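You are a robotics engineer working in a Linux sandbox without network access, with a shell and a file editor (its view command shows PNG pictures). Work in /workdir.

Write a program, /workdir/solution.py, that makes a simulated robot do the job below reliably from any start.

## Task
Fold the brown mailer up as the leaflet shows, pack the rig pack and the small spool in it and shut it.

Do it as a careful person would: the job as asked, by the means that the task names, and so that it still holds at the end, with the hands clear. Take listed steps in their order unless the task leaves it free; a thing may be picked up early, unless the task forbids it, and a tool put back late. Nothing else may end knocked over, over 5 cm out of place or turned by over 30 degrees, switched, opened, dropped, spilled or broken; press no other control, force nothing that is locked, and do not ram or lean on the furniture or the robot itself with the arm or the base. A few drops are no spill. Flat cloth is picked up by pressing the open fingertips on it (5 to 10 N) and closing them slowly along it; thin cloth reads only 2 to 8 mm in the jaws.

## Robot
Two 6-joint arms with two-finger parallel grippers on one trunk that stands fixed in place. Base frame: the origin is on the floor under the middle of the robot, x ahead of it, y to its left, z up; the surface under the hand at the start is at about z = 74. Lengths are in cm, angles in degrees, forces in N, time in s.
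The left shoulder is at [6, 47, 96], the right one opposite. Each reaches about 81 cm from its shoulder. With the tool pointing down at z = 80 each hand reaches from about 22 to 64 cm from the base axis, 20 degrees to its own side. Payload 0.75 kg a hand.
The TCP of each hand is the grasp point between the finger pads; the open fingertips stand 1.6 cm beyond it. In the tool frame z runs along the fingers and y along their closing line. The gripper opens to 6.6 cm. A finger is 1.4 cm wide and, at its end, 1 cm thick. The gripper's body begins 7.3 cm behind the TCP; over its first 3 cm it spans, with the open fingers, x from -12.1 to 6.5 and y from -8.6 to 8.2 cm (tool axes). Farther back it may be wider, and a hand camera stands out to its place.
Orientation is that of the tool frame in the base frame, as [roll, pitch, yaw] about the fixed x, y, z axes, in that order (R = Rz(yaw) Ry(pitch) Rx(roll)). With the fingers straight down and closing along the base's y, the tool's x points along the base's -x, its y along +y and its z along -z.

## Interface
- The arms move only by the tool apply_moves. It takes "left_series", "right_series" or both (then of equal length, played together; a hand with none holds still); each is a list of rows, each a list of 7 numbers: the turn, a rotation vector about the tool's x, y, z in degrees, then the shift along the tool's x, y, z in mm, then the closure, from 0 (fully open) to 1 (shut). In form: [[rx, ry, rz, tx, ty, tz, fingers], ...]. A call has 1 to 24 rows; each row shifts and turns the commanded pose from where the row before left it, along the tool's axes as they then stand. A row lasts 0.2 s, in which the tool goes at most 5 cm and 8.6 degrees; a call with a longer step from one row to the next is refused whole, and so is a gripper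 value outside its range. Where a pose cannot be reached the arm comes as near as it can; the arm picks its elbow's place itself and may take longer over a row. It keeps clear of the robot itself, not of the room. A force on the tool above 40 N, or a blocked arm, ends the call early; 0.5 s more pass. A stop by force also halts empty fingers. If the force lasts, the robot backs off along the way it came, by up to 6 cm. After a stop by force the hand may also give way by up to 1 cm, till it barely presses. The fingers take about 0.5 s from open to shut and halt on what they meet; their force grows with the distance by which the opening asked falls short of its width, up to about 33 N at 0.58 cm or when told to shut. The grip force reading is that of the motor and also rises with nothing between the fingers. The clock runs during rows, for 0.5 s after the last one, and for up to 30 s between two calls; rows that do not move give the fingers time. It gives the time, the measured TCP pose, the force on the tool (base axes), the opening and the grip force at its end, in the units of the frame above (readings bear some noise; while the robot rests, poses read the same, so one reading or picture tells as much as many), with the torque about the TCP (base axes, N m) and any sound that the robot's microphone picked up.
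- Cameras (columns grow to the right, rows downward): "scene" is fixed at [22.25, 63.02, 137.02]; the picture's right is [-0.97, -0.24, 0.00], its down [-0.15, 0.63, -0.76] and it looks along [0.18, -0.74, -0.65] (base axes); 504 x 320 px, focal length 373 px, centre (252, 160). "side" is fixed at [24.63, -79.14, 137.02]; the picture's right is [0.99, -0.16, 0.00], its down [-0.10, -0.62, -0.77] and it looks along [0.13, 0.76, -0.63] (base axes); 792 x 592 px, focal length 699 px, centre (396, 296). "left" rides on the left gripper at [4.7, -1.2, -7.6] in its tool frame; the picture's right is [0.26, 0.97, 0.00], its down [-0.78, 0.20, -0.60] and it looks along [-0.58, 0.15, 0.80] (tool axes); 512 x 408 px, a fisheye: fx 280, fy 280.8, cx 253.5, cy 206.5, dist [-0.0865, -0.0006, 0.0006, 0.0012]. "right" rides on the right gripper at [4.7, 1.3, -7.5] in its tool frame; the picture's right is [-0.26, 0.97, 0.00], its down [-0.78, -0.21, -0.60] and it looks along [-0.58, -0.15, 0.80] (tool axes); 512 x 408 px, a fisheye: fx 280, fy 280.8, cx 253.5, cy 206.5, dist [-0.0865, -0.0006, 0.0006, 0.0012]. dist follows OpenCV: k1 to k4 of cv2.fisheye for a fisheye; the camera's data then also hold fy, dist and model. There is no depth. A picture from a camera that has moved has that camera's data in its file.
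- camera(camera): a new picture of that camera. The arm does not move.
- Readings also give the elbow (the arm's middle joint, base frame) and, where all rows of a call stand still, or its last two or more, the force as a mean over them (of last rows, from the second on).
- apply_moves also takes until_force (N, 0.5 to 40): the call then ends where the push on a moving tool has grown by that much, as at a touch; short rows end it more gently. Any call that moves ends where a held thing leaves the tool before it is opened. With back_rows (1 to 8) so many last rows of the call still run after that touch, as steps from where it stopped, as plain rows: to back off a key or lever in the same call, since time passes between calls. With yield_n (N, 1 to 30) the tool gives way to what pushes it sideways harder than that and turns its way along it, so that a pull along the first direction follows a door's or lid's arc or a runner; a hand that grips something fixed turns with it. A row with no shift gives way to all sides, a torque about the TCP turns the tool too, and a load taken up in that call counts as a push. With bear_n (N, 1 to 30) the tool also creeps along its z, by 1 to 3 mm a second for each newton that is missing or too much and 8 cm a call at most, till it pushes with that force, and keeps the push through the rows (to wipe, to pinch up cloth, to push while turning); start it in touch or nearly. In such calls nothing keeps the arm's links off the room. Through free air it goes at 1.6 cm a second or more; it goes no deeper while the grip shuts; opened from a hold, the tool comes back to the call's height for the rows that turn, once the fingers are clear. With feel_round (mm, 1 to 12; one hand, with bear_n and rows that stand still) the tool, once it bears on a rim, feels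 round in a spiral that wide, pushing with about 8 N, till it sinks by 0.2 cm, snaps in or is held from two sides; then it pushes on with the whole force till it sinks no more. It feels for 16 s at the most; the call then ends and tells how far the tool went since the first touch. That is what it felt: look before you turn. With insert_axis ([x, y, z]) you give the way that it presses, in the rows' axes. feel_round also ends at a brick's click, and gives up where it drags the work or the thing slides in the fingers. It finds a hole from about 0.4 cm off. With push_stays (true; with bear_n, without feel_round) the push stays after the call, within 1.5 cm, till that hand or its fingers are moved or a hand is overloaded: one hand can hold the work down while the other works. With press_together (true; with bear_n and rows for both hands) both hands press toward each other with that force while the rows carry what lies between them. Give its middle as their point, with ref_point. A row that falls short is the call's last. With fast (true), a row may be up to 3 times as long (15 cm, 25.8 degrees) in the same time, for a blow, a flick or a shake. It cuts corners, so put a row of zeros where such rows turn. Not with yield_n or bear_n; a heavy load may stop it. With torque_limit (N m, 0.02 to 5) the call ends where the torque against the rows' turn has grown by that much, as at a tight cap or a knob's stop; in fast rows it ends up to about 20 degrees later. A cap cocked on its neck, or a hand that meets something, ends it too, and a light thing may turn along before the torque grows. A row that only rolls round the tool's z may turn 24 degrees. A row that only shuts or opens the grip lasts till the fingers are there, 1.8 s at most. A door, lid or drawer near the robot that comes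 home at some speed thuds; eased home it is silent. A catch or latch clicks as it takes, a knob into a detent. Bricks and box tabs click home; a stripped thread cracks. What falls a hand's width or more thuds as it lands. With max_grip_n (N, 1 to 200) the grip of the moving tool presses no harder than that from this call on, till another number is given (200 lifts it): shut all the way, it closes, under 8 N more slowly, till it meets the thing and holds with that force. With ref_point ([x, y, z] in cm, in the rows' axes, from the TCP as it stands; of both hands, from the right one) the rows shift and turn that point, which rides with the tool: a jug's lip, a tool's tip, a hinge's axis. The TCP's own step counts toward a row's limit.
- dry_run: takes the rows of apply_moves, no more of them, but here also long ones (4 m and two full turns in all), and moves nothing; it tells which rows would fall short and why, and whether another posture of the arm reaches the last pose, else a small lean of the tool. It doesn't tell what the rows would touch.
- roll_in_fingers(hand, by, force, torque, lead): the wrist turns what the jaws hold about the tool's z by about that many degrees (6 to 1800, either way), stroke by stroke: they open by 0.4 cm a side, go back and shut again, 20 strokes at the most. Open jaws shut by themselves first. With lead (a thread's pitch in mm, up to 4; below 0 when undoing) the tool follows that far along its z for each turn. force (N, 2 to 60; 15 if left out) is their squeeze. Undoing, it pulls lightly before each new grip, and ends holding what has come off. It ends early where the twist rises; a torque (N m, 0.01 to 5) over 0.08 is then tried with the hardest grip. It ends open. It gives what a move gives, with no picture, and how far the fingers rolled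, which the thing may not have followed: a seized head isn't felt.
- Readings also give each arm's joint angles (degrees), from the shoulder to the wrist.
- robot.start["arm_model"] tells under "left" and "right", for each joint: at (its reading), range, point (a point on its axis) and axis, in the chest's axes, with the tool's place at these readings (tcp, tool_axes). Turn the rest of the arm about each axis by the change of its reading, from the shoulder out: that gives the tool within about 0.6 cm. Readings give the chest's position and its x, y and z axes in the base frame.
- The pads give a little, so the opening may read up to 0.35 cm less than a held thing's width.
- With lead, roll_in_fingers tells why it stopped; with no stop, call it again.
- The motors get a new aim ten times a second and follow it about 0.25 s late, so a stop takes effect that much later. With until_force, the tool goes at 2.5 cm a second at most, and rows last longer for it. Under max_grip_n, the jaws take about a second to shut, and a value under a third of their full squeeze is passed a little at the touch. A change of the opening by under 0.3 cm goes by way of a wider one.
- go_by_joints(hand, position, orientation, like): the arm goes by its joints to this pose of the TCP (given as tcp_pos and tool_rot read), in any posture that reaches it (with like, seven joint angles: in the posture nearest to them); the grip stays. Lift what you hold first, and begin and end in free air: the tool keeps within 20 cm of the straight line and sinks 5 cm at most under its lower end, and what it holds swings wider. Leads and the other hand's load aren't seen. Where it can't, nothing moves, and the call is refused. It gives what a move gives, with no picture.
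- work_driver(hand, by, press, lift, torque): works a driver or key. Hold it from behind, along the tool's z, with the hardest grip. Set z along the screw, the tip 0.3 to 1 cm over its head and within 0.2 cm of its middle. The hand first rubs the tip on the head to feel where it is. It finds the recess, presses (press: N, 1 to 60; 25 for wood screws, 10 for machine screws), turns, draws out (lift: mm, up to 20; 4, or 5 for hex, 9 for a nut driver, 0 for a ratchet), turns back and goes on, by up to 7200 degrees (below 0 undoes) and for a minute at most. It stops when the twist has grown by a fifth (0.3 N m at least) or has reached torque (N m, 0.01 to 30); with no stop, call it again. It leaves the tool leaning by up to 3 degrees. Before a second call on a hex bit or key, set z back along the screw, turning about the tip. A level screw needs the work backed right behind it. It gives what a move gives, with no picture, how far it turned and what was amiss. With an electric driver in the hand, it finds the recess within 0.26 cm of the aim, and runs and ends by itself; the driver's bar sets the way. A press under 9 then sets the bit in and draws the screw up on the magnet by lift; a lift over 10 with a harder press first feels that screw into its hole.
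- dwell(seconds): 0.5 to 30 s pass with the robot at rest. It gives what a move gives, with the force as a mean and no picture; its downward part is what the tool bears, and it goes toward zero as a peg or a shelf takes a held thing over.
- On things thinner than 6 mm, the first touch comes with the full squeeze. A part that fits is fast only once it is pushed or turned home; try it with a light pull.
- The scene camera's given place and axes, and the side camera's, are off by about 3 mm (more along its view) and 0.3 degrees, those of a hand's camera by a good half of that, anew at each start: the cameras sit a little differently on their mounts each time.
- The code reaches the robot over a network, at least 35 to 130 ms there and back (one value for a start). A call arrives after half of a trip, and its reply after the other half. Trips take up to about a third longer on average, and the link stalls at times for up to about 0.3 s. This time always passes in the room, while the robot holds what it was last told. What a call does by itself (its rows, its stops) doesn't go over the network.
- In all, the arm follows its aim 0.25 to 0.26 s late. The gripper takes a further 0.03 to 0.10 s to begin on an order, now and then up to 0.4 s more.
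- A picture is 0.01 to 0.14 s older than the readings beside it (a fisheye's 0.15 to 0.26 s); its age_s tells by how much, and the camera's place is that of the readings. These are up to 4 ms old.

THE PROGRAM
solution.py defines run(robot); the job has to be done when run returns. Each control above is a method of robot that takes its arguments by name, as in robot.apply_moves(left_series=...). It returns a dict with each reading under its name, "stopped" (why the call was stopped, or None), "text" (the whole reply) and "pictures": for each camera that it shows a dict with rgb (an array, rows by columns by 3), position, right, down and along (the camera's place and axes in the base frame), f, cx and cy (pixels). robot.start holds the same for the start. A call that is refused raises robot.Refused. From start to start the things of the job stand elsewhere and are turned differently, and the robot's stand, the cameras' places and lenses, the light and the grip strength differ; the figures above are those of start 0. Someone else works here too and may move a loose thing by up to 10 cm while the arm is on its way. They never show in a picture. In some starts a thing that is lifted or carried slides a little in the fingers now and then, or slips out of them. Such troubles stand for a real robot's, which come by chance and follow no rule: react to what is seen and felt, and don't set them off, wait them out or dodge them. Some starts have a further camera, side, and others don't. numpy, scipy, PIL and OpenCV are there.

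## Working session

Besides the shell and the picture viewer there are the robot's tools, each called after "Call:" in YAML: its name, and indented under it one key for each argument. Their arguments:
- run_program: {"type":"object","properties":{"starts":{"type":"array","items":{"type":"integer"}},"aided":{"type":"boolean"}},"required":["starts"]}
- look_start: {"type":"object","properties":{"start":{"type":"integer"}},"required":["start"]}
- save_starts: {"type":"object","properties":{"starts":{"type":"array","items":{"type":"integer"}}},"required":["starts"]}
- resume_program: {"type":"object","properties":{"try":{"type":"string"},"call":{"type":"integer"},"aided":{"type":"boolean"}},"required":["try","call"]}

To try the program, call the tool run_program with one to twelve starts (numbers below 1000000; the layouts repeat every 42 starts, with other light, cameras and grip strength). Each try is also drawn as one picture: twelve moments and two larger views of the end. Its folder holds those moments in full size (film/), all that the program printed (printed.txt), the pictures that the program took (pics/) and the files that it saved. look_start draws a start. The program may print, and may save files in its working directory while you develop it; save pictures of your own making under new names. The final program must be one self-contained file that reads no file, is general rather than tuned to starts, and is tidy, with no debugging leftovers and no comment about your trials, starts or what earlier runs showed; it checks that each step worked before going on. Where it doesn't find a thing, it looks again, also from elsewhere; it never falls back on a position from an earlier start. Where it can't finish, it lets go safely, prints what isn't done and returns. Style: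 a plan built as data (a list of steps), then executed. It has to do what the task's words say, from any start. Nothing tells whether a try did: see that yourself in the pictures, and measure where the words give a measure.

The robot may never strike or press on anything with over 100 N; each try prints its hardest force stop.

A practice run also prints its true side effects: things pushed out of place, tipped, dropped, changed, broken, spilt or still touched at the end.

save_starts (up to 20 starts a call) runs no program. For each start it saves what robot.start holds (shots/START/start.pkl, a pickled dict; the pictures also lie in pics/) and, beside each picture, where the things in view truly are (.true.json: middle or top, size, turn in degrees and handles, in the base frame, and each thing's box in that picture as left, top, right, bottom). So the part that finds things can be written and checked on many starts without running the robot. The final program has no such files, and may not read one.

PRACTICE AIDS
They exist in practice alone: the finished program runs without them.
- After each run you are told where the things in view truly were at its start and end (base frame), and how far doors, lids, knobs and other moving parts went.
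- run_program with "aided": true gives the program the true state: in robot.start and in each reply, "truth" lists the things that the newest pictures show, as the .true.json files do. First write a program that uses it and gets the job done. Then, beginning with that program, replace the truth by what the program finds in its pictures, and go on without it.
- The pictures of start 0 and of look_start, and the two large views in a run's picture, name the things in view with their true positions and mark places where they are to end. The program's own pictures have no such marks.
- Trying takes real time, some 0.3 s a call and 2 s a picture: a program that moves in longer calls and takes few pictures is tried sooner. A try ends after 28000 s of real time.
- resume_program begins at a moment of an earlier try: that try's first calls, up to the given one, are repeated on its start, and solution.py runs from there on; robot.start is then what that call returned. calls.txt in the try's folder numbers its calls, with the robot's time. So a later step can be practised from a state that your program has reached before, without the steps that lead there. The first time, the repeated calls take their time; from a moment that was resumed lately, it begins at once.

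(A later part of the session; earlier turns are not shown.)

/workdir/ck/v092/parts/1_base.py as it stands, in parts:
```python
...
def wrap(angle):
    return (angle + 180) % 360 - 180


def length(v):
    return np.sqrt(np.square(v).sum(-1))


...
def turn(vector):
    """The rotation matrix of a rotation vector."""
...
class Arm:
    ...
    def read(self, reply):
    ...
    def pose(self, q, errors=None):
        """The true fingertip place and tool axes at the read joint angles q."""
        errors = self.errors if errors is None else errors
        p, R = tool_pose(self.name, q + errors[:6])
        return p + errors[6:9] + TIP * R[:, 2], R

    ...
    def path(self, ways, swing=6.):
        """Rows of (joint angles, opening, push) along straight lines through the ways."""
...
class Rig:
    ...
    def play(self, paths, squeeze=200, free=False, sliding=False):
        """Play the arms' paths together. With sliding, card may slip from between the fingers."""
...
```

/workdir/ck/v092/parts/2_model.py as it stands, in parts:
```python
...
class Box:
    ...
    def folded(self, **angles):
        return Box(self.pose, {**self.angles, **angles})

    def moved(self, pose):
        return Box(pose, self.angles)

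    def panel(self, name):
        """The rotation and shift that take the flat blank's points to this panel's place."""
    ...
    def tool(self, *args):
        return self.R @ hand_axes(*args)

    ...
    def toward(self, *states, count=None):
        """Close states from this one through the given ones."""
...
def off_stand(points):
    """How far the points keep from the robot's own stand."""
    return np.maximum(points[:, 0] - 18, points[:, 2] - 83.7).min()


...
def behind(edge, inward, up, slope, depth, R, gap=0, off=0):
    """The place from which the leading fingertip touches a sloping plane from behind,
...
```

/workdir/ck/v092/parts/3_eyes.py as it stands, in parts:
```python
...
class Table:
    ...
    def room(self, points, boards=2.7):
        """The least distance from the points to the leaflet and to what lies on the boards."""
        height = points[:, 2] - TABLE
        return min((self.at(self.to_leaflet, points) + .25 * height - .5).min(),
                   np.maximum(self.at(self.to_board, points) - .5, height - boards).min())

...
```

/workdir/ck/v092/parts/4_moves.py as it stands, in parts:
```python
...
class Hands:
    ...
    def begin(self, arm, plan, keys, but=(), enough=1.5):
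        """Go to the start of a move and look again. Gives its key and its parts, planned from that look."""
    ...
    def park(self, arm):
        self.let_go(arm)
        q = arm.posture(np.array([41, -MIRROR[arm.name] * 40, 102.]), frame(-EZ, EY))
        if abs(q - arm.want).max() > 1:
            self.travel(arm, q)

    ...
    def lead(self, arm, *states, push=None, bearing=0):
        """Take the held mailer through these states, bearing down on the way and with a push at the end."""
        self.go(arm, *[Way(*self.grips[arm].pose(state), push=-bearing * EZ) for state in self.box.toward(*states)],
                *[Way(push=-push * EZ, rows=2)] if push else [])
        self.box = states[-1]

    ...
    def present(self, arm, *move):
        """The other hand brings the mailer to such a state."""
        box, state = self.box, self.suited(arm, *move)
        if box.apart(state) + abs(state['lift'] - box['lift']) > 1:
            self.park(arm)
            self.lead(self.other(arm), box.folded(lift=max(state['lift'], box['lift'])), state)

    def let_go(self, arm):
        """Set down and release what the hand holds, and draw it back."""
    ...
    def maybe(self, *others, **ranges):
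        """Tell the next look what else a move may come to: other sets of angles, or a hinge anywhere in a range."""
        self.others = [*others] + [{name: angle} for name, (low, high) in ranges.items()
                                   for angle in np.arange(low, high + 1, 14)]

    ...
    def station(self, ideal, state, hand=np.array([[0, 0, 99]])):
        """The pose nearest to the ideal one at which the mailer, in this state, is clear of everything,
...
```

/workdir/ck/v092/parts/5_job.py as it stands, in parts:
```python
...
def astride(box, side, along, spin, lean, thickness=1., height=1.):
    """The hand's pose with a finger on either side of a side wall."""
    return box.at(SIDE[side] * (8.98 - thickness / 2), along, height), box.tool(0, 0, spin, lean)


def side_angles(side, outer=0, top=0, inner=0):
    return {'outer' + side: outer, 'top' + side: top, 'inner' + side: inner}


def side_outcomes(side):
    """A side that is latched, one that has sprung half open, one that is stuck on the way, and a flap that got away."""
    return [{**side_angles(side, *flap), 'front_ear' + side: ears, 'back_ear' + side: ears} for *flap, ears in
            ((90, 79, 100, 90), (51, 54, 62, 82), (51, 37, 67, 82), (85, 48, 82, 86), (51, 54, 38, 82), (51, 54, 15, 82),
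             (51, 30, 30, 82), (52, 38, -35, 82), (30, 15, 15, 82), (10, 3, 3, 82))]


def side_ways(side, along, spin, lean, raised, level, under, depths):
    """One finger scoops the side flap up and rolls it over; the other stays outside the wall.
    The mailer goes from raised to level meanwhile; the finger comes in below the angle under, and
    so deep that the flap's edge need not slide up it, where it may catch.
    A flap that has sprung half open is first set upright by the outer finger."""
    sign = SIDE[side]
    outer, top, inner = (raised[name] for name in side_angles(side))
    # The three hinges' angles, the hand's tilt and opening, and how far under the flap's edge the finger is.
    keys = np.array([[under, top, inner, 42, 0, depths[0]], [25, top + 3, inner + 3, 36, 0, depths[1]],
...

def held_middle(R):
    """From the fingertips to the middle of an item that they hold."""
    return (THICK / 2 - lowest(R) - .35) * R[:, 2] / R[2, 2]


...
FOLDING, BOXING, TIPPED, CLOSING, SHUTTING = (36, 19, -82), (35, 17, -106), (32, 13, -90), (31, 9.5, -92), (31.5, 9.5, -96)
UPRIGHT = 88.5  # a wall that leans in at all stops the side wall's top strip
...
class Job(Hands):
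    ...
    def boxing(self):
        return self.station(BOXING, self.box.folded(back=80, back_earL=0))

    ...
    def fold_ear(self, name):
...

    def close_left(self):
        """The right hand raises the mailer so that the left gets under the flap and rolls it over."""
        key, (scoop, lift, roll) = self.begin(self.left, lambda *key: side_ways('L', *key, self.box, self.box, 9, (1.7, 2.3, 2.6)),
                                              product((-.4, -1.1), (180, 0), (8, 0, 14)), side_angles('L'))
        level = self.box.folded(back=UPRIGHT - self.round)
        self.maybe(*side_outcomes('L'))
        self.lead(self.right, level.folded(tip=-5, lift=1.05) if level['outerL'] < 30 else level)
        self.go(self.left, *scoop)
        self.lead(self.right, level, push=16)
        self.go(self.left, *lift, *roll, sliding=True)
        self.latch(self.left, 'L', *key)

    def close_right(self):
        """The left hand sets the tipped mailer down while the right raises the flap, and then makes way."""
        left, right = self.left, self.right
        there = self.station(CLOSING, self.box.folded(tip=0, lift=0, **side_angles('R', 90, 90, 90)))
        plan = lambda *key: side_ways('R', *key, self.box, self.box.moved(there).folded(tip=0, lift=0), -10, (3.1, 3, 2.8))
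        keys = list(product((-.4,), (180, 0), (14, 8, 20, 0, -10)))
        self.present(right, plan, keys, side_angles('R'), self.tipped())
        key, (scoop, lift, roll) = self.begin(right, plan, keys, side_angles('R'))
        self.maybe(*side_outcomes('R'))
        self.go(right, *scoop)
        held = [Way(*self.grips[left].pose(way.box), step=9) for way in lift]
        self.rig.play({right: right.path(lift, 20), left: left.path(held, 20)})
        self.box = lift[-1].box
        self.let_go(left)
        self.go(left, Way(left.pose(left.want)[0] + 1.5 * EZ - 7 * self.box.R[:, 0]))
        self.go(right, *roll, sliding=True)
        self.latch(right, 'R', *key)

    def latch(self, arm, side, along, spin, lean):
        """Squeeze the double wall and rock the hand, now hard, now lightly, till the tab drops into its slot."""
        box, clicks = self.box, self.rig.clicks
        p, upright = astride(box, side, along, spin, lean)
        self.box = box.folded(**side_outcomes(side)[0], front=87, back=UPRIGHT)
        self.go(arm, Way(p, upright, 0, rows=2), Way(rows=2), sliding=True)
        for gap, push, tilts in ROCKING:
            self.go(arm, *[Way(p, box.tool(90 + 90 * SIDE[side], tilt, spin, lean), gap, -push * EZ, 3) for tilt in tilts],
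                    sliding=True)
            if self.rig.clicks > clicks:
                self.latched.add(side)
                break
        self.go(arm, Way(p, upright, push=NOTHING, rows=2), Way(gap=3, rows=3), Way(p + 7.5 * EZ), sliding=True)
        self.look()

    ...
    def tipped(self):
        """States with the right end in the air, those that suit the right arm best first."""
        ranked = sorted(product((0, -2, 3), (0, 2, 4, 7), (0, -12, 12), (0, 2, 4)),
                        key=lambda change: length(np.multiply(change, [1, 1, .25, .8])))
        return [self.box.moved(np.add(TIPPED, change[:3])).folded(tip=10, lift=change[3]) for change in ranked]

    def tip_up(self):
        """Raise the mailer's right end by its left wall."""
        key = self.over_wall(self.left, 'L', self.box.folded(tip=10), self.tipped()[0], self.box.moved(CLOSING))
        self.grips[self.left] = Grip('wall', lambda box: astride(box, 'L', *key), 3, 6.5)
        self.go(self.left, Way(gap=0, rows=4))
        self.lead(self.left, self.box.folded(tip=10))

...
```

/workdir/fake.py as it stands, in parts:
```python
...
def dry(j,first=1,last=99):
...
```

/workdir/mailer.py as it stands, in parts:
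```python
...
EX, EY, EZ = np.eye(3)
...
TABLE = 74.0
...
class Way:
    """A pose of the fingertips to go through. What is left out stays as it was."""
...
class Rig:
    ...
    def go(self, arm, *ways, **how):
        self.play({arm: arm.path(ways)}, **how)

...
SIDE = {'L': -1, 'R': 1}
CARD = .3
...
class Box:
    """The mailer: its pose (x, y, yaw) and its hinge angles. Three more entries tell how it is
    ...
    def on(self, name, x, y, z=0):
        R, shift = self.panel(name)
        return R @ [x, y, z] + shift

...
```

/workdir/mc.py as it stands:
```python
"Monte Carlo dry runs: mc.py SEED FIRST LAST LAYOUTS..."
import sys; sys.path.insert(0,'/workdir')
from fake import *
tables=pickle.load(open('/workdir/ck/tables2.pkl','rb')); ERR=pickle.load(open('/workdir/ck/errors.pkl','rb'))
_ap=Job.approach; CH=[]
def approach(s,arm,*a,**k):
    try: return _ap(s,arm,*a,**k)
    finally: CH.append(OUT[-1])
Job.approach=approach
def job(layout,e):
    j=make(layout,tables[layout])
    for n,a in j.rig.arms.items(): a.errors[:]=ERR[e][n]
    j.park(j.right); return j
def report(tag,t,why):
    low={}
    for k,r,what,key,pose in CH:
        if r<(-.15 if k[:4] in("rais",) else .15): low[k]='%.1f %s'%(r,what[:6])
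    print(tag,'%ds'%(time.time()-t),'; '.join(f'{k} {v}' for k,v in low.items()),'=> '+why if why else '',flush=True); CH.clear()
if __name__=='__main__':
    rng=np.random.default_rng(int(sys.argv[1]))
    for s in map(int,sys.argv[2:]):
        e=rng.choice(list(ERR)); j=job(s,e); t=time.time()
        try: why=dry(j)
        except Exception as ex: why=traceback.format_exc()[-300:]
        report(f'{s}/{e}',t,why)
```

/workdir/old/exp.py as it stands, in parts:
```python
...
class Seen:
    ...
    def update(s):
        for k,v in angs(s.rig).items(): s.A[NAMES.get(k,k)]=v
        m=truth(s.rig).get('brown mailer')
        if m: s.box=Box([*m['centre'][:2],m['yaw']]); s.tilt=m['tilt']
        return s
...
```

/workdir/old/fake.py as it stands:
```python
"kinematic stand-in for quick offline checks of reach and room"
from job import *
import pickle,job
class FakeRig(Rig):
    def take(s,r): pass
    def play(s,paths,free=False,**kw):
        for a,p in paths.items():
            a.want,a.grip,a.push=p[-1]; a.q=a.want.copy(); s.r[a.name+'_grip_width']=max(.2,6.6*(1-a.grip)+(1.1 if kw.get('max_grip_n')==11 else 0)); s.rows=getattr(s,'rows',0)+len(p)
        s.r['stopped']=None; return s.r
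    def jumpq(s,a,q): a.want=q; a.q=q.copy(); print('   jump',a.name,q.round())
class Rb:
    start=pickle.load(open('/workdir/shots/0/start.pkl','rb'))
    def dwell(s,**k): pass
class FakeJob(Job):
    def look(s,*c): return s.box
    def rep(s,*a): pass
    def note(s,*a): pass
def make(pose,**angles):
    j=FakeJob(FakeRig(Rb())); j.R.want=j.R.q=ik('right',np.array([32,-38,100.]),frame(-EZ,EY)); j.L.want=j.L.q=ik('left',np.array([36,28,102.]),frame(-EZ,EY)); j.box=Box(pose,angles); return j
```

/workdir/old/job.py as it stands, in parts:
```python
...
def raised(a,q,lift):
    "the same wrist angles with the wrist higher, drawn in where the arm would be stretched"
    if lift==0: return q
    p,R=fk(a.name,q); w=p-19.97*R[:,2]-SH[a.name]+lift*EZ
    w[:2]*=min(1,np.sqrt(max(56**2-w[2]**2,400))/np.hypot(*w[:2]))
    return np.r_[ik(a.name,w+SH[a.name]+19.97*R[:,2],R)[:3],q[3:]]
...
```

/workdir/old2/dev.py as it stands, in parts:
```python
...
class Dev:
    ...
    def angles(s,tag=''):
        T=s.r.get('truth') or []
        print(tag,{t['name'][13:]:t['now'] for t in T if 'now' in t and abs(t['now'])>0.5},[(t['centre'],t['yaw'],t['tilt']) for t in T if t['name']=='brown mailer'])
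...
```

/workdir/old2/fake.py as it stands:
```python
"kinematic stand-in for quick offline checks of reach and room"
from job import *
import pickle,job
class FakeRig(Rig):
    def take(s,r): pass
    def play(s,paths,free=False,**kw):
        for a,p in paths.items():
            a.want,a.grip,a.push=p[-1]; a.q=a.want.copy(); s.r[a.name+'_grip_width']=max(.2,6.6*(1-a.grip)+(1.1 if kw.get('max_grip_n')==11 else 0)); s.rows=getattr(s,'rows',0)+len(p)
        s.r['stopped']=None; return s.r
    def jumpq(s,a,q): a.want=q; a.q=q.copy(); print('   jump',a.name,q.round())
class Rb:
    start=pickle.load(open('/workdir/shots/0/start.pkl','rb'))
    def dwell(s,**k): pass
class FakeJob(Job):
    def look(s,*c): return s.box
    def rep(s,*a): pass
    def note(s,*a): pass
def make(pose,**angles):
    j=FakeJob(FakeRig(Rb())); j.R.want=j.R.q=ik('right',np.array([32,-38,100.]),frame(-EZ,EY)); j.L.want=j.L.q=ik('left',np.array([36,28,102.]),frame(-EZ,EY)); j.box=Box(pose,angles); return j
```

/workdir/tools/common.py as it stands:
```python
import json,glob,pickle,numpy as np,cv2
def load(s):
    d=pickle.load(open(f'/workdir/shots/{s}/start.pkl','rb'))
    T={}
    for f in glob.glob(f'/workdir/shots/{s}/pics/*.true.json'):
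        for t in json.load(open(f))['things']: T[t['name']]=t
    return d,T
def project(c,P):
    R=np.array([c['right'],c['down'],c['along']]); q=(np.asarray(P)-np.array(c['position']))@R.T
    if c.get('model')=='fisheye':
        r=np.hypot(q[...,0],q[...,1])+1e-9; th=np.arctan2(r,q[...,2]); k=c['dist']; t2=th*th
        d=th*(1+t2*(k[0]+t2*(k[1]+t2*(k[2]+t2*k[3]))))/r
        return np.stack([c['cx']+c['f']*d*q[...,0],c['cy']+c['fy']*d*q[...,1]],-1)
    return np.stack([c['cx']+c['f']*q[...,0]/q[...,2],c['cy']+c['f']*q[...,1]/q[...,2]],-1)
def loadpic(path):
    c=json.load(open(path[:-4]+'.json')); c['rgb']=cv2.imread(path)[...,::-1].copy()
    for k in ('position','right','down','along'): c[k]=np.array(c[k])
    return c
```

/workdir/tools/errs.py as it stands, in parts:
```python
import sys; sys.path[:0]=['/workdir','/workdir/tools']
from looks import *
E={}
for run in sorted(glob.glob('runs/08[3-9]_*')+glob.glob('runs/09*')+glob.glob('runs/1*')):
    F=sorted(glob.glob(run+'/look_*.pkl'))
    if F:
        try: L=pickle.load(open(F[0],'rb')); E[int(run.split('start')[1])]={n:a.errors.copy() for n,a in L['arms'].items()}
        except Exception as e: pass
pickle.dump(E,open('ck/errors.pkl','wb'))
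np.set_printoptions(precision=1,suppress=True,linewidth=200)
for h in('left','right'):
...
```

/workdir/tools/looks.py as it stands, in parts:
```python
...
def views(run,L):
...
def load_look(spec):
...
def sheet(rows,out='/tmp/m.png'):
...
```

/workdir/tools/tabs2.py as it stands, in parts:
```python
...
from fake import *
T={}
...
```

```bash
cd /workdir; for r in 090_start70 091_start81; do sed -n '/^fold_ear back_earR/,$p' runs/$r/log.txt | head -18; done; for r in runs/092_*; do echo $r $(sed -n '/^close_right/,/^seat R\|^latch_again R/p' $r/log.txt | head -4 | tr '\n' ' ' | cut -c1-200); done
```

```text
fold_ear back_earR c261
    35,25,210 
    @264 32.1,13.2,-89 tip=10 TILT9 <tL-6>
    @271  beR=88 TILT9 <tL-7>
fold_ear front_earR c274
    15,38,270 
    @283  front=85 feR=88 TILT9 <beR-7>
close_right c286
    -0.4,180,14 
    @289  beR=80 TILT10 <feR-8>
    stop 294 row 16 (right hand): 49 N 
    STUCK 
    @297 31.8,14.1,-93 beR=88 oR=65 tR=50 iR=-36 tip=0 TILT1 <oR-18 tR-13 iR+105>
tip_up c300
    -1,180,7 
    @307 35.8,-34.9,-55 oR=34 tL=91 tR=34 iR=-46 TILT69 <LOST>
    STUCK the mailer is not where it should be
    @310   TILT69 <LOST>
fold_ear back_earR c228
    35,25,210 
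    @231 32.2,13.0,-90 lid=-47 tip=10 TILT10 <tL-6>
    @237  beR=89 TILT10 <tL-6>
fold_ear front_earR c239
    15,38,270 
    @241  beR=85 TILT10 
    @247 31.7,13.1,-91 beR=89 feR=89 TILT9 <beR-8>
close_right c249
    -0.4,180,14 
    @251  lid=-45 beR=81 feR=85 TILT10 
    stop 255 row 16 (right hand): 51 N 
    STUCK 
    stop 257 row 3 (right hand): the arm was blocked
    @260 31.4,12.3,-93 beR=89 feR=89 oR=60 tL=90 tR=51 iL=89 iR=-29 tip=0 TILT3 <[ 0.2  0.5 -0.1]tR-24 iR+110>
tip_up c262
    -1,0,7 
    @270 36.0,-34.4,-62 oR=37 tR=34 iR=-47 TILT66 <LOST>
runs/092_start84 close_right c310 -0.4,180,14 click @325 31.3,9.9,-93 feR=89 oR=90 tR=80 iR=100 tip=0 <iR+7>
runs/092_start85 close_right c290 -0.4,180,14 @292 feR=90 TILT9 click
runs/092_start86 close_right c391 -0.4,180,14 @393 tuck=-3 beR=81 TILT11 <iL-8 oR+5> click
runs/092_start87 close_right c291 -0.4,180,14 @293 lid=-42 beR=87 feR=93 TILT11 <iL-6 tR-7> click
runs/092_start88 close_right c314 -0.4,180,14 @317 beR=84 feR=86 TILT10 click
runs/092_start89 close_right c277 -0.4,180,14 0.6 things @281 32.2,15.1,-90 beR=88 feR=79 TILT9 <iR-11 tR+11> click
runs/092_start90 close_right c307 -0.4,180,8 @311 32.0,12.9,-90 feR=80 lift=4 TILT9 click
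runs/092_start91 close_right c277 -0.4,180,14 click @294 31.1,9.9,-93 feR=89 oR=90 tR=80 iR=99 tip=0 <iR+15 tR-15>
runs/092_start92 close_right c311 -0.4,180,14 @313 beR=80 TILT10 click
runs/092_start93 close_right c257 -0.4,180,14 @259 feR=80 TILT9 <tL-5> stop 263 row 16 (right hand): 51 N
runs/092_start94 close_right c312 -0.4,180,8 @316 feR=81 TILT8 click
runs/092_start95 close_right c291 -0.4,180,14 0.6 things @295 29.9,13.3,-91 TILT9 click
```

```bash
cd /workdir; ls runs/092_start93/pics | grep png | sed -n '/^2[0-9][0-9]/p' | tr '\n' ' ' | cut -c1-1500; cat tools/looks.py | head -40; ls runs/090_start70/pics 2>/dev/null | wc -l; ls runs/091_start81/pics | wc -l
```

```text
200_left.png 201_right.png 205_scene.png 206_left.png 207_right.png 209_scene.png 210_left.png 211_right.png 215_scene.png 216_left.png 217_right.png 220_scene.png 221_left.png 222_right.png 226_scene.png 227_left.png 228_right.png 230_scene.png 231_left.png 232_right.png 241_scene.png 242_left.png 243_right.png 245_scene.png 246_left.png 247_right.png 249_scene.png 250_left.png 251_right.png 256_scene.png 257_left.png 263_scene.png 264_left.png 265_right.png 269_scene.png 270_left.png 271_right.png 273_scene.png 274_left.png 275_right.png 279_scene.png 280_left.png 281_right.png 283_scene.png 284_left.png 285_right.png 292_scene.png 293_left.png 294_right.png 
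import sys,glob,pickle,os; sys.path[:0]=['/workdir','/workdir/tools']
from harness import *
from common import loadpic
def files(run): return sorted(f for f in glob.glob(f'{run}/pics/*.png') if not os.path.basename(f).startswith('000'))
def picfiles(run,L):
    F=files(run)
    if 'nth' in L: return F[L['nth']-len(L['pics']):L['nth']]
    calls=[int(l.split()[0]) for l in open(run+'/calls.txt') if l.split()[-1]=='camera']
    for shift in (0,1,2,3):
        try: out=[F[calls.index(c-shift)] for c,_ in L['pics']]
        except ValueError: continue
        if all(f.endswith(n+'.png') for f,(_,n) in zip(out,L['pics'])): return out
class Rb: pass
CACHE={}
def views(run,L):
    out=[]
    for f,(_,n) in zip(picfiles(run,L),L['pics']):
        pic=loadpic(f); cam=Camera(pic,L['arms'].get(n)); e,cam.table,cam.table_share=L['cameras'][n]; cam.errors[:]=e
        if (run,n) in CACHE and not os.environ.get('OLD'): cam.table=CACHE[run,n]
        elif (cam.table[0]-cam.table[2])/cam.table.sum()>.06 and not os.environ.get('OLD'):
            c=np.vstack([cv2.imread(g)[::8,::8,::-1].reshape(-1,3) for g in files(run) if g.endswith(n+'.png')][::3]).astype(np.float32); c=c[(c.sum(1)>200)&(c.sum(1)<480)]
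            cam.table=CACHE.setdefault((run,n),np.median(c[(c[:,0]-c[:,2])/c.sum(1)<.03],0)) if (run,n) not in CACHE else CACHE[run,n]
        out.append(View(pic,cam,L['arms'].values())); out[-1].name=n; out[-1].raw=pic['rgb']
    return out
def draw(v,box,col=(0,255,0),img=None):
    img=np.ascontiguousarray(v.raw[...,::-1]).copy() if img is None else img
    for name,pts in OUTLINES.items():
        for a,b in zip(pts,np.roll(pts,1,0)):
            P=np.array([box.on(name,*p) for p in np.linspace(a,b,6)]); cv2.polylines(img,[np.rint(v.pixels(P)*8).astype(np.int32)],False,col,1,cv2.LINE_AA,3)
    return img
def load_look(spec):
    r,s,n=spec.split(':'); run=f'/workdir/runs/{int(r):03d}_start{s}'
    f=(glob.glob(f'{run}/look_{int(n):03d}.pkl')+glob.glob(f'{run}/item_{int(n):03d}.pkl'))[0]; return run,pickle.load(open(f,'rb'))
def tile(v,img,centre,size=400):
    "crop round a point"
    if not v.camera.arm:
        c=v.pixels(centre); h=int(v.camera.focal[0]*26/length(centre-v.place.position)); x,y=np.clip(c,h,[img.shape[1]-h,img.shape[0]-h]).astype(int); img=img[max(y-h,0):y+h,max(x-h,0):x+h]
    return cv2.resize(img,(size*img.shape[1]//img.shape[0],size),interpolation=cv2.INTER_CUBIC)
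def sheet(rows,out='/tmp/m.png'):
    rows=[np.hstack(r) for r in rows]; w=max(r.shape[1] for r in rows); cv2.imwrite(out,np.vstack([np.pad(r,((0,0),(0,w-r.shape[1]),(0,0))) for r in rows]))
432
318
```

```bash
cd /workdir; cat > /tmp/t.py <<'E'
import sys; sys.path[:0]=['/workdir','/workdir/tools']
from looks import *
rows=[]
for spec in('92:93:268','91:81:260','90:70:297'):
    run,L=load_look(spec); V=views(run,L); box=Box(*L['true']); a=L['arms']['right']; p,R=a.pose(a.q)
    print(spec,'w',a.width,'gap',a.gap,'hand in box',(p-box.origin)@box.R,'axes',(box.R.T@R).round(2).tolist(), 'want',(a.pose(a.want)[0]-box.origin)@box.R)
    for y in(-4.6,0,4.6): print('  edge in tool',(box.on('innerR',20.95,y)-p)@R,'tab',(box.on('innerR',21.3,y)-p)@R)
    print('  inner normal in tool',box.panel('innerR')[0][:,2]@R, 'dir',box.panel('innerR')[0][:,0]@R)
    row=[]
    for v in V:
        img=np.ascontiguousarray(v.raw[...,::-1]); img=np.clip((img/255.)**.6*255,0,255).astype(np.uint8)
        if v.name in('right',): row.append(cv2.resize(img,None,fx=1.2,fy=1.2,interpolation=cv2.INTER_CUBIC)[:480])
        elif v.name=='left': row.append(cv2.resize(img,None,fx=1.2,fy=1.2,interpolation=cv2.INTER_CUBIC)[:480])
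    rows.append(row)
sheet(rows)
E
OMP_NUM_THREADS=1 python /tmp/t.py
```

```text
92:93:268 w 6.61 gap 6.6 hand in box [15.3  0.7  9.7] axes [[-0.01, -1.0, -0.07], [-0.97, -0.0, 0.23], [-0.23, 0.07, -0.97]] want [15.4  0.6  9.7]
  edge in tool [ 4.8  3.5 -2.7] tab [ 4.7  3.5 -3. ]
  edge in tool [ 0.3  3.5 -1.6] tab [ 0.2  3.5 -1.9]
  edge in tool [-4.2  3.5 -0.5] tab [-4.3  3.5 -0.9]
  inner normal in tool [-0.  1. -0.] dir [-0.2 -0.  -1. ]
91:81:260 w 5.56 gap 5.54 hand in box [14.7  0.4 10.2] axes [[-0.03, -1.0, -0.08], [-0.97, 0.01, 0.23], [-0.22, 0.09, -0.97]] want [14.8  0.2 10.2]
  edge in tool [ 4.7  2.5 -2.1] tab [ 4.6  2.5 -2.4]
  edge in tool [ 0.2  2.5 -1.1] tab [ 0.1  2.5 -1.4]
  edge in tool [-4.3  2.5 -0. ] tab [-4.4  2.5 -0.4]
  inner normal in tool [-0.   1.  -0.1] dir [-0.2 -0.1 -1. ]
90:70:297 w 4.35 gap 5.6 hand in box [14.4  0.5  9.5] axes [[-0.05, -0.98, -0.18], [-0.97, 0.0, 0.25], [-0.25, 0.19, -0.95]] want [14.5  0.7  9.3]
  edge in tool [ 4.5  2.6 -2.8] tab [ 4.4  2.6 -3.1]
  edge in tool [ 0.1  2.6 -1.6] tab [-0.   2.6 -2. ]
  edge in tool [-4.4  2.6 -0.5] tab [-4.5  2.6 -0.8]
  inner normal in tool [ 0.  1. -0.] dir [-0.3 -0.  -1. ]
```

View /tmp/m.png

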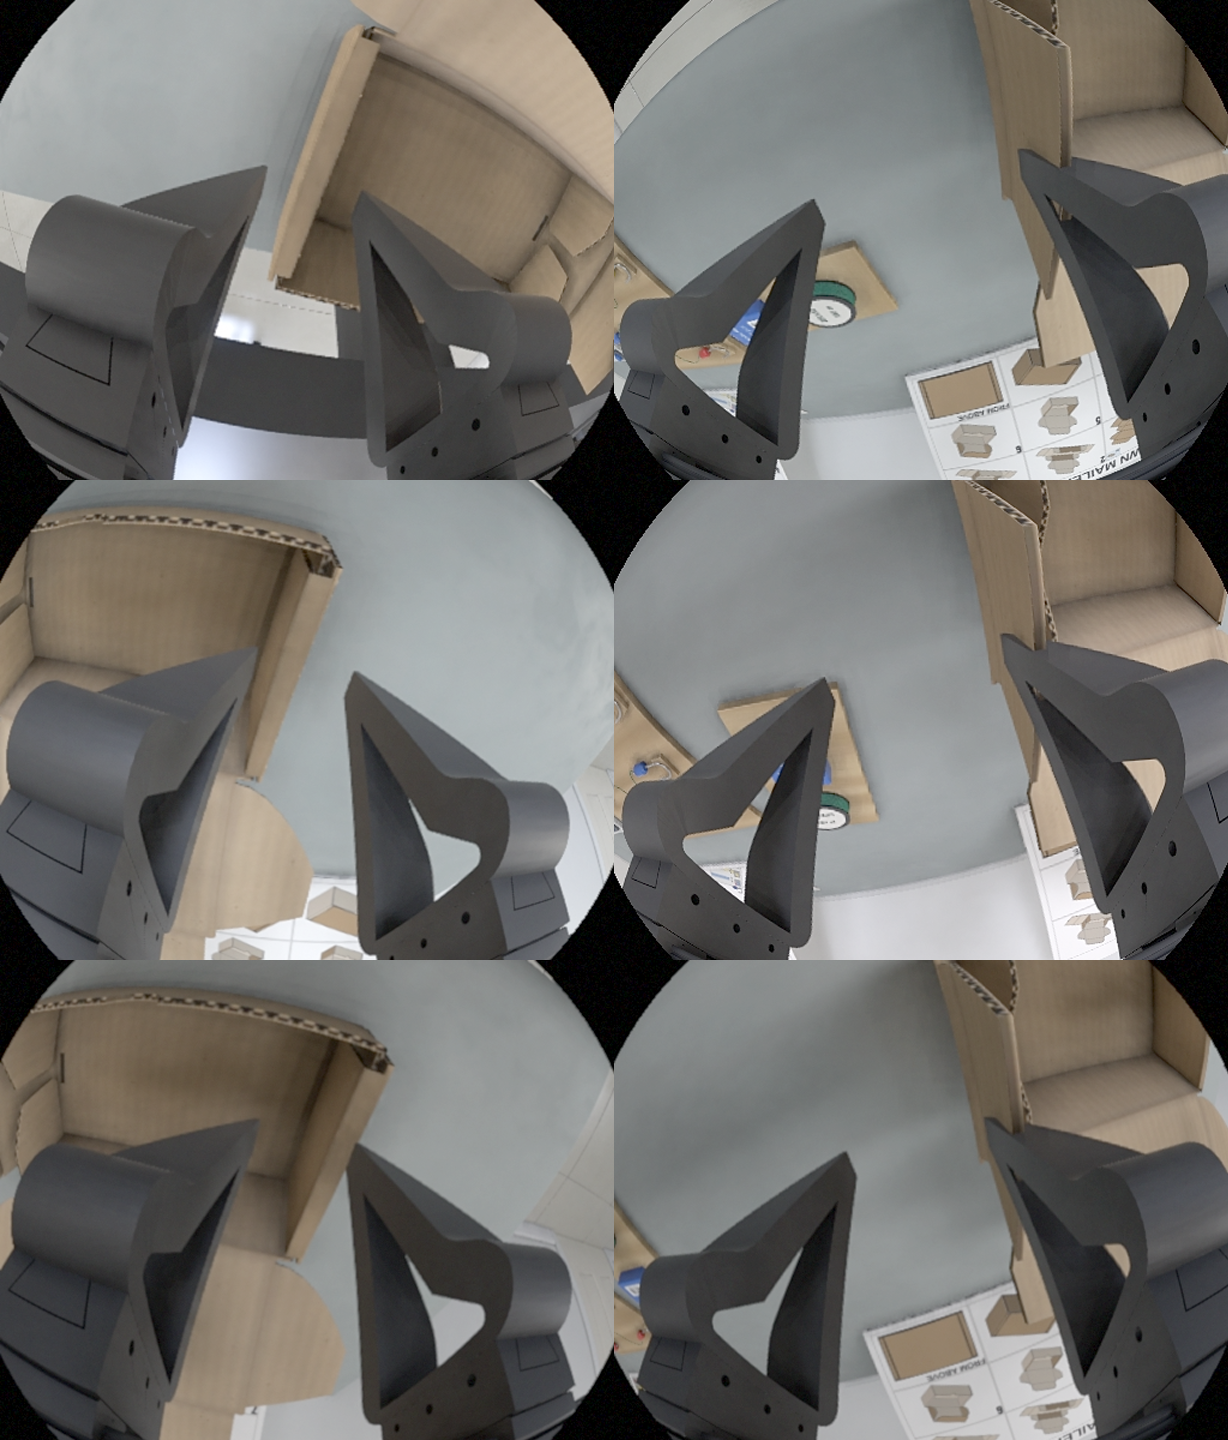

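```bash
cd /workdir; for r in runs/092_*; do echo $r $(grep "^end call" $r/log.txt) $(stat -c %y $r/table.png | cut -c12-19) $(stat -c %y $r/log.txt | cut -c12-19); done; cat > /tmp/t.py <<'E'
import sys; sys.path[:0]=['/workdir','/workdir/tools']
from mc import *
L=pickle.load(open('runs/092_start93/look_259.pkl','rb'))
j=job(9,93 if 93 in ERR else 51); j.box=box=Box(*L['true']); print(box.pose,{k:v for k,v in box.angles.items() if v})
for n,a in L['arms'].items(): j.rig.arms[n].__dict__.update(a.__dict__)
there=np.array([31,9.5,-92.])
scoop,lift,roll=side_ways('R',-.4,180,14,box,box.moved(there).folded(tip=0,lift=0),-10,(3.1,3,2.8))
for w in scoop+lift+roll[:8]:
    b=w.box; e=(b.on('innerR',20.95,-.4,-.15)-w.p)@w.R; d=b.panel('innerR')[0][:,0]@w.R
    print((w.p-box.origin*[1,1,0]-[0,0,74])@turn(EZ*-90),'gap %.1f'%w.gap,'edge',e-[0,w.gap/2,0],'ang %.0f'%np.degrees(np.arctan2(d[1],-d[2])),'o %.0f tip %.0f'%(b['outerR'],b['tip']))
print(len(j.right.path(lift,20)))
E
OMP_NUM_THREADS=1 python /tmp/t.py
```

```text
runs/092_start84 end call 450 t=689 real=1770/1531 00:19:53 00:46:50
runs/092_start85 end call 436 t=684 real=1707/1504 00:21:12 00:47:11
runs/092_start86 end call 540 t=832 real=2091/1775 00:20:01 00:52:12
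runs/092_start87 end call 420 t=780 real=1899/1571 00:20:16 00:49:40
runs/092_start88 end call 460 t=692 real=1774/1542 00:21:11 00:48:08
runs/092_start89 end call 425 t=796 real=1932/1572 00:20:24 00:50:05
runs/092_start90 end call 453 t=714 real=2066/1571 00:21:11 00:53:10
runs/092_start91 end call 423 t=672 real=1644/1423 00:20:36 00:45:27
runs/092_start92 end call 478 t=697 real=1777/1552 00:19:45 00:46:57
runs/092_start93 end call 322 t=700 real=1843/1384 00:19:27 00:47:59
runs/092_start94 end call 533 t=782 real=1974/1728 00:21:02 00:51:32
runs/092_start95 end call 442 t=688 real=1736/1510 00:20:32 00:46:59
[ 31.6  13.3 -91. ] {'front': 84.7, 'back': 88.5, 'lid': -46.1, 'tuck': np.float64(-2.7751018975024118), 'back_earL': 89.4, 'back_earR': np.float64(88.14189287572545), 'front_earL': 89.4, 'front_earR': np.float64(79.67059710709302), 'outerL': 89.6, 'outerR': 0.3, 'topL': 93.6, 'topR': 1.0, 'innerL': 86.8, 'innerR': 0.9, 'wingL': 0.4, 'wingR': np.float64(24.954734952416942), 'tip': 10}
[22.4 -0.8  6.5] gap 0.0 edge [ 0.  -0.9  3.5] ang -46 o -10 tip 10
[22.4 -0.8  1.5] gap 0.0 edge [ 0.   2.4 -0.2] ang -46 o -10 tip 10
[19.  -0.7  0.9] gap 0.0 edge [ 0.   0.3 -3. ] ang -46 o -10 tip 10
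[18.9 -0.7  2.8] gap 0.0 edge [ 0.   0.3 -3. ] ang -37 o -1 tip 10
[18.5 -0.7  4.7] gap 0.0 edge [ 0.   0.3 -3. ] ang -29 o 8 tip 10
[17.7 -0.7  6.5] gap 0.0 edge [ 0.   0.3 -3. ] ang -20 o 16 tip 10
[16.7 -0.7  8.1] gap 0.0 edge [ 0.   0.3 -3. ] ang -11 o 25 tip 10
[16.6 -0.8  8.6] gap 0.0 edge [ 0.   0.5 -2.9] ang -8 o 31 tip 9
[16.5 -0.9  8.9] gap 0.0 edge [-0.1  0.6 -2.9] ang -4 o 38 tip 8
[16.3 -1.   9.2] gap 0.0 edge [-0.2  0.8 -2.9] ang -1 o 44 tip 6
[16.1 -1.1  9.5] gap 0.0 edge [-0.4  1.  -2.7] ang 3 o 50 tip 5
[15.5 -1.2  9.8] gap 0.6 edge [-0.5  1.5 -2.5] ang 14 o 59 tip 4
[14.9 -1.2  9.7] gap 1.2 edge [-0.6  1.9 -2.2] ang 25 o 68 tip 2
[14.2 -1.3  9.5] gap 1.9 edge [-0.5  2.3 -2. ] ang 35 o 76 tip 1
[13.5 -1.4  8.9] gap 2.5 edge [-0.4  2.7 -1.6] ang 46 o 85 tip 0
[13.  -1.4  8.5] gap 3.3 edge [-0.3  3.  -1.1] ang 60 o 86 tip 0
[12.5 -1.3  7.8] gap 4.0 edge [-0.1  3.1 -0.5] ang 74 o 88 tip 0
[12.2 -1.3  7. ] gap 4.8 edge [0.  3.  0.1] ang 88 o 89 tip 0
[11.3 -1.3  6.2] gap 5.6 edge [0.1 2.  0.6] ang 102 o 90 tip 0
[11.1 -1.3  5.9] gap 5.5 edge [0.2 1.8 0.7] ang 106 o 90 tip 0
[11.  -1.3  5.5] gap 5.4 edge [0.2 1.7 0.8] ang 110 o 90 tip 0
[10.9 -1.3  5.2] gap 5.3 edge [0.2 1.6 0.9] ang 114 o 90 tip 0
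[10.9 -1.3  4.9] gap 5.2 edge [0.2 1.5 1. ] ang 118 o 90 tip 0
[10.9 -1.3  4.5] gap 4.9 edge [0.3 1.4 1.1] ang 123 o 90 tip 0
[10.9 -1.3  4.2] gap 4.6 edge [0.3 1.3 1.2] ang 128 o 90 tip 0
[11.  -1.3  3.9] gap 4.3 edge [0.3 1.2 1.3] ang 132 o 90 tip 0
[11.1 -1.3  3.6] gap 4.0 edge [0.3 1.1 1.4] ang 137 o 90 tip 0
16
```

```bash
cd /workdir; cat > /tmp/e.py <<'E'
from sub import sub
s=open('/workdir/parts/5_job.py').read()
a=s.index('def side_ways('); b=s.index('def held_middle(')
s=s[:a]+'''def side_ways(side, along, spin, lean, raised, level, under, depths=(1.7, 2.3, 2.6)):
    """One finger comes in below the angle under, scoops the side flap up and rolls it over; the other stays
    outside the wall. Once the flap's edge is off the finger, the mailer goes from raised to level.
    A flap that has sprung half open is first set upright by the outer finger."""
    sign = SIDE[side]
    outer, top, inner = (raised[name] for name in side_angles(side))
    # The three hinges' angles, the hand's tilt and opening, and how far under the flap's edge the finger is.
    keys = np.array([[under, top, inner, 42, 0, depths[0]], [25, top + 3, inner + 3, 36, 0, depths[1]],
                     [50, top + 8, inner + 8, 20, 0, depths[2]], [85, top + 18, inner + 18, 12, 2.5, 2.6],
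                     [90, 45, 45, 12, 5.6, 2], [90, 55, 55, 9, 5.2, 1.7], [90, 68, 67, 3, 4, 1.7]])
    sprung = outer > 30 and top + inner > 60
    if sprung:
        keys[:5] = np.linspace([outer - 12, top, inner, 38, 6.4, 1.7], [90, top, inner, 30, 6.4, 1.7], 5)
    elif outer > 22:
        keys[:3, 0] = np.maximum(keys[:3, 0], outer + np.array([-12, 5, 15]))

    def at(t, box):
        *angles, tilt, gap, depth = (np.interp(t, range(7), column) for column in keys.T)
        state, tilt = box.folded(**side_angles(side, *angles)), tilt + box['tip']
        R = box.tool(90 - 90 * sign, tilt, spin, lean * np.clip(t - 1.4, 0, 1))
        edge = state.on('inner' + side, sign * 20.95, along, -CARD / 2)
        p = behind(edge, -sign * box.R[:, 0], box.R[:, 2], max(sum(angles), 80 - tilt), depth, R, gap + 1e-6)
        if sprung and t <= 4:
            p = state.on('outer' + side, sign * 13.1, along, -CARD / 2) + gap / 2 * R[:, 1] * np.sign(R[2, 1])
        return Way(np.r_[p[:2], max(p[2], TABLE + .9)], R, gap, step=9, box=state)
    sweep = lambda first, last, box: [at(t, box) for t in np.arange(first, last + .1, .25)]
    under, roll = at(0, raised), sweep(5 if sprung else 4.25, 6, level)
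    outside = replace(under, p=under.p + 3.5 * sign * raised.R[:, 0], step=3)
    return ([replace(outside, p=outside.p + 5 * EZ), outside, under], sweep(.25, 2.75, raised),
            [at(2.75, box) for box in raised.toward(level, count=6)], sweep(3, 4, level),
            roll + [Way(*astride(level, side, along, spin, lean, 3.8), 3.8, rows=3, box=roll[-1].box)])


def draw_out_ways(box, side, along, spin):
    """The hand goes back out over a side flap and pulls it straight, which frees an edge that is caught in a finger."""
    sign = SIDE[side]
    return [Way(box.at(sign * x, along, z), box.tool(90 - 90 * sign, tilt, spin), gap, step=1.2)
            for x, z, tilt, gap in ((14, 9.5, 25, None), (17, 7, 45, 0), (24, 6.5, 50, 0), (25, 11, 40, 0))]


'''+s[b:]
a=s.index('    def close_left('); b=s.index('    def latch(')
s=s[:a]+'''    def close_left(self):
        """The right hand raises the mailer so that the left gets under the flap and rolls it over."""
        key, (scoop, lift, _, over, roll) = self.begin(self.left, lambda *key: side_ways('L', *key, self.box, self.box, 9),
                                                       product((-.4, -1.1), (180, 0), (8, 0, 14)), side_angles('L'))
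        level = self.box.folded(back=UPRIGHT - self.round)
        self.maybe(*side_outcomes('L'))
        self.lead(self.right, level.folded(tip=-5, lift=1.05) if level['outerL'] < 30 else level)
        self.go(self.left, *scoop)
        self.lead(self.right, level, push=16)
        self.go(self.left, *lift, *over, *roll, sliding=True)
        self.latch(self.left, 'L', *key)

    def close_right(self):
        """The right hand raises the flap of the tipped mailer. The left hand sets that down and makes way."""
        left, right = self.left, self.right
        there = self.station(CLOSING, self.box.folded(tip=0, lift=0, **side_angles('R', 90, 90, 90)))
        plan = lambda *key: side_ways('R', *key, self.box, self.box.moved(there).folded(tip=0, lift=0), -10)
        keys = list(product((-.4,), (180, 0), (14, 8, 20, 0, -10)))
        self.present(right, plan, keys, side_angles('R'), self.tipped())
        key, (scoop, lift, down, over, roll) = self.begin(right, plan, keys, side_angles('R'))
        self.maybe(*side_outcomes('R'))
        self.go(right, *scoop)
        self.go(right, *lift)
        held = [Way(*self.grips[left].pose(way.box)) for way in down]
        self.rig.play({right: right.path(down), left: left.path(held)})
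        self.box = over[-1].box
        try:
            self.go(right, *over)
        except Stuck:
            self.go(right, *draw_out_ways(self.box, 'R', *key[:2]))
            raise
        self.let_go(left)
        self.go(left, Way(left.pose(left.want)[0] + 1.5 * EZ - 7 * self.box.R[:, 0]))
        self.go(right, *roll, sliding=True)
        self.latch(right, 'R', *key)

'''+s[b:]
open('/workdir/parts/5_job.py','w').write(s)
E
PYTHONPATH=tools python /tmp/e.py; ./build.sh; OMP_NUM_THREADS=1 python tools/errs.py >/dev/null; OMP_NUM_THREADS=1 python tools/tabs2.py; cat > mc5.py <<'E'
"stage 5 only"
import sys; sys.path.insert(0,'/workdir')
from mc import *
rng=np.random.default_rng(int(sys.argv[1]))
for s in map(int,sys.argv[2:]):
    e=rng.choice(list(ERR)); j=job(s,e); t=time.time()
    j.box=Box(BOXING,dict(front=85,back=88,lid=-46,wingR=24,outerL=90,topL=91,innerL=88,front_earL=90,back_earL=90)); j.box=j.box.moved(j.boxing()); j.park(j.left)
    why=dry(j,5,6); c=[o for o in CH if o[0]=='close_right']
    print(s,e,why or '',c and ('%.1f'%c[-1][1],c[-1][2],c[-1][3],c[-1][4]),flush=True); CH.clear()
E
(OMP_NUM_THREADS=1 python mc5.py 1 $(seq 0 2 41) > /tmp/mc1.txt 2>&1 &) ; OMP_NUM_THREADS=1 timeout 550 python mc5.py 2 $(seq 1 2 41) > /tmp/mc2.txt 2>&1; sleep 5; cat /tmp/mc1.txt /tmp/mc2.txt | sed 's/array//; s/np.float64//g'
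```

```text
42
0 68  ('1.4', 'mailer', (-0.4, 180, 14), ([ 32.,  13., -90.]))
2 72  ('1.4', 'mailer', (-0.4, 180, 14), ([ 32.,  13., -90.]))
4 80  ('1.4', 'mailer', (-0.4, 180, 14), ([ 32.,  13., -90.]))
6 92  ('0.7', 'things around', (-0.4, 180, 14), ([ 32.,  13., -90.]))
8 21  ('0.7', 'things around', (-0.4, 180, 14), ([ 32.,  13., -90.]))
10 46  ('0.7', 'things around', (-0.4, 180, 14), ([ 32.,  13., -90.]))
12 84  ('0.8', 'things around', (-0.4, 180, 14), ([ 32.,  13., -90.]))
14 92  ('1.3', 'things around', (-0.4, 180, 14), ([ 32.,  13., -90.]))
16 57  ('1.3', 'things around', (-0.4, 180, 14), ([ 32.,  13., -90.]))
18 58  ('1.4', 'mailer', (-0.4, 180, 14), ([ 32.,  13., -90.]))
20 87  ('1.4', 'mailer', (-0.4, 180, 14), ([ 32.,  13., -90.]))
22 65  ('1.4', 'mailer', (-0.4, 180, 14), ([ 32.,  13., -90.]))
24 55  ('1.4', 'mailer', (-0.4, 180, 14), ([ 32.,  13., -90.]))
26 85  ('1.4', 'mailer', (-0.4, 180, 14), ([ 32.,  13., -90.]))
28 54  ('1.4', 'mailer', (-0.4, 180, 14), ([ 32.,  13., -90.]))
30 64  ('1.4', 'mailer', (-0.4, 180, 14), ([ 32.,  13., -90.]))
32 109  ('1.4', 'mailer', (-0.4, 180, 14), ([ 32.,  13., -90.]))
34 74  ('1.4', 'mailer', (-0.4, 180, 14), ([ 32.,  13., -90.]))
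36 44  ('1.3', 'things around', (-0.4, 180, 14), ([ 32.,  13., -90.]))
38 11  ('1.4', 'mailer', (-0.4, 180, 14), ([ 32.,  13., -90.]))
40 87  ('1.4', 'mailer', (-0.4, 180, 14), ([ 32.,  13., -90.]))
1 85  ('1.4', 'mailer', (-0.4, 180, 14), ([ 32.,  13., -90.]))
3 54  ('1.4', 'mailer', (-0.4, 180, 14), ([ 32.,  13., -90.]))
5 49  ('1.4', 'mailer', (-0.4, 180, 14), ([ 32.,  13., -90.]))
7 56  ('0.7', 'things around', (-0.4, 180, 14), ([ 32.,  13., -90.]))
9 65  ('1.3', 'things around', (-0.4, 180, 14), ([ 32.,  13., -90.]))
11 84  ('0.8', 'things around', (-0.4, 180, 14), ([ 32.,  13., -90.]))
13 67  ('0.8', 'things around', (-0.4, 180, 14), ([ 32.,  13., -90.]))
15 44  ('1.3', 'things around', (-0.4, 180, 14), ([ 35.,  13., -90.]))
17 59  ('1.4', 'mailer', (-0.4, 180, 14), ([ 32.,  13., -90.]))
19 77  ('1.4', 'mailer', (-0.4, 180, 14), ([ 32.,  13., -90.]))
21 84  ('1.4', 'mailer', (-0.4, 180, 14), ([ 32.,  13., -90.]))
23 69  ('1.3', 'things around', (-0.4, 180, 14), ([ 32.,  13., -90.]))
25 95  ('0.7', 'things around', (-0.4, 180, 14), ([ 32.,  13., -90.]))
27 50  ('1.4', 'mailer', (-0.4, 180, 14), ([ 32.,  13., -90.]))
29 88  ('1.4', 'mailer', (-0.4, 180, 14), ([ 32.,  13., -90.]))
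31 5  ('0.7', 'things around', (-0.4, 180, 14), ([ 32.,  13., -90.]))
33 75 close_right: the right arm does not reach at [ 31.   12.5 -92. ] ('1.4', 'mailer', (-0.4, 180, 14), ([ 32.,  13., -90.]))
35 55  ('0.7', 'things around', (-0.4, 180, 14), ([ 32.,  13., -90.]))
37 45  ('1.4', 'mailer', (-0.4, 180, 14), ([ 32.,  13., -90.]))
39 110  ('1.1', 'things around', (-0.4, 180, 14), ([ 32.,  13., -90.]))
41 58  ('1.3', 'things around', (-0.4, 180, 14), ([ 32.,  13., -90.]))
```

```bash
cd /workdir; cat > /tmp/t.py <<'E'
import sys; sys.path[:0]=['/workdir','/workdir/tools']
from mc import *
for s in range(42):
    d,T=load(s); p=T['rig pack']; v=np.array(p['centre'][:2])-[6,-47]; q=np.array(T['small spool']['centre'][:2])-[6,-47]
    az=np.degrees(np.arctan2(v[1],v[0]))
    if length(v)>56 or length(q)>58: print(s,p['centre'],p['yaw'],'r %.1f'%length(v),'closing vs radial %.0f'%(wrap(2*(p['yaw']-az))/2),'spool r %.1f'%length(q),T['small spool']['centre'],T['order board'].get('size'))
print(T['rig pack'],T['order board'])
E
OMP_NUM_THREADS=1 python /tmp/t.py
```

```text
Traceback (most recent call last):
  File "/tmp/t.py", line 6, in <module>
    if length(v)>56 or length(q)>58: print(s,p['centre'],p['yaw'],'r %.1f'%length(v),'closing vs radial %.0f'%(wrap(2*(p['yaw']-az))/2),'spool r %.1f'%length(q),T['small spool']['centre'],T['order board'].get('size'))
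                                                                                                                                                                                            ~^^^^^^^^^^^^^^^
KeyError: 'order board'
```

```bash
cd /workdir; sed -n '/^close_right/,/^pack/p' runs/090_start75/log.txt; tail -3 runs/090_start75/log.txt; sed -i "s/,T\['order board'\].get('size'))/)/; s/^print(T\['rig pack'\].*/print(T['rig pack'],load(0)[1].get('order board'))/" /tmp/t.py; OMP_NUM_THREADS=1 python /tmp/t.py; cat > /tmp/t2.py <<'E'
import sys; sys.path.insert(0,'/workdir')
from mc import *
j=job(33,75)
j.box=Box(BOXING,dict(front=85,back=88,lid=-46,wingR=24,outerL=90,topL=91,innerL=88,front_earL=90,back_earL=90)); j.box=j.box.moved(j.boxing()); j.park(j.left)
j.attempt=0; j.tip_up(); j.fold_ear('back_earR'); j.fold_ear('front_earR')
try: j.close_right()
except Stuck: print(traceback.format_exc()[-900:])
st=j.box.folded(**LEVEL)
for y in(9.5,10.5,11.5,12.5): b=st.moved([31,y,-92]); r=b.rim(); print(y,j.table.room(r),off_stand(r),j.table.at(j.table.to_edge,r[:16]).min())
E
OMP_NUM_THREADS=1 python /tmp/t2.py
```

```text
close_right c367
    -0.4,180,14 
    @369  beR=86 feR=82 TILT10 <tR-5>
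     click
    @383 30.9,13.3,-94 back=90 beR=89 feR=89 oR=90 tR=85 iR=94 tip=0  <iR+12 tR-12 feR+5>
seat R c386
    -0.4,180,14 
    @388  back=86  <iR+13 tR-13 feR+6>
    @393  front=87 tR=94 iR=85  <beR+6 iR+9 tR-6 feR+8>
pack rig pack c396
    90 
ALL DONE
end call 513 t=840 real=2076/1763
16 [59.1, -5.6, 75.7] -150.0 r 67.3 closing vs radial -8 spool r 69.2 [54.4, 2.5, 75.7]
21 [47.9, -11.9, 75.7] 120.0 r 54.7 closing vs radial 80 spool r 63.8 [55.9, -7.2, 75.7]
23 [43.9, -10.2, 75.7] 110.0 r 52.8 closing vs radial 66 spool r 61.3 [52.6, -7.1, 75.7]
27 [56.0, -13.4, 75.7] -137.0 r 60.2 closing vs radial 9 spool r 59.4 [49.6, -6.7, 75.7]
37 [50.8, -17.6, 75.7] 145.0 r 53.6 closing vs radial -68 spool r 62.3 [56.1, -10.0, 75.7]
{'name': 'rig pack', 'centre': [47.4, -12.4, 75.7], 'size': [5.0, 6.5, 1.7], 'yaw': -141.0, 'tilt': 0, 'foot_top_z': [74.9, 76.6], 'box': [-16, 41, 24, 104]} {'name': 'order board', 'centre': [36.5, -31.6, 74.4], 'size': [10.0, 20.0, 0.9], 'yaw': -92.0, 'tilt': 0, 'foot_top_z': [74.0, 74.9], 'box': [-25, -36, 108, 144]}
', *key)
    ~~~~~~~~~~^^^^^^^^^^^^^^^^^^
  File "/workdir/fake.py", line 24, in latch
    def latch(s,arm,side,*k): super().latch(arm,side,*k); s.latched.add(side)
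                              ~~~~~~~~~~~~~^^^^^^^^^^^^^
  File "/workdir/mailer.py", line 1815, in latch
    self.go(arm, *[Way(p, box.tool(90 + 90 * SIDE[side], tilt, spin, lean), gap, -push * EZ, 3) for tilt in tilts],
    ~~~~~~~^^^^^^^^^^^^^^^^^^^^^^^^^^^^^^^^^^^^^^^^^^^^^^^^^^^^^^^^^^^^^^^^^^^^^^^^^^^^^^^^^^^^^^^^^^^^^^^^^^^^^^^^
            sliding=True)
            ^^^^^^^^^^^^^
  File "/workdir/harness.py", line 132, in rgo
    r=_go(s,arm,*ways,**how)
  File "/workdir/mailer.py", line 339, in go
    self.play({arm: arm.path(ways)}, **how)
                    ~~~~~~~~^^^^^^
  File "/workdir/mailer.py", line 220, in path
    raise Stuck(f'the {self.name} arm does not reach')
mailer.Stuck: the right arm does not reach

9.5 -0.5 7.253127886244091 7.0710678118654755
10.5 -0.5 7.253127886244091 7.0
11.5 0.5 7.253127886244091 7.0
12.5 1.5 7.253127886244091 7.0
```

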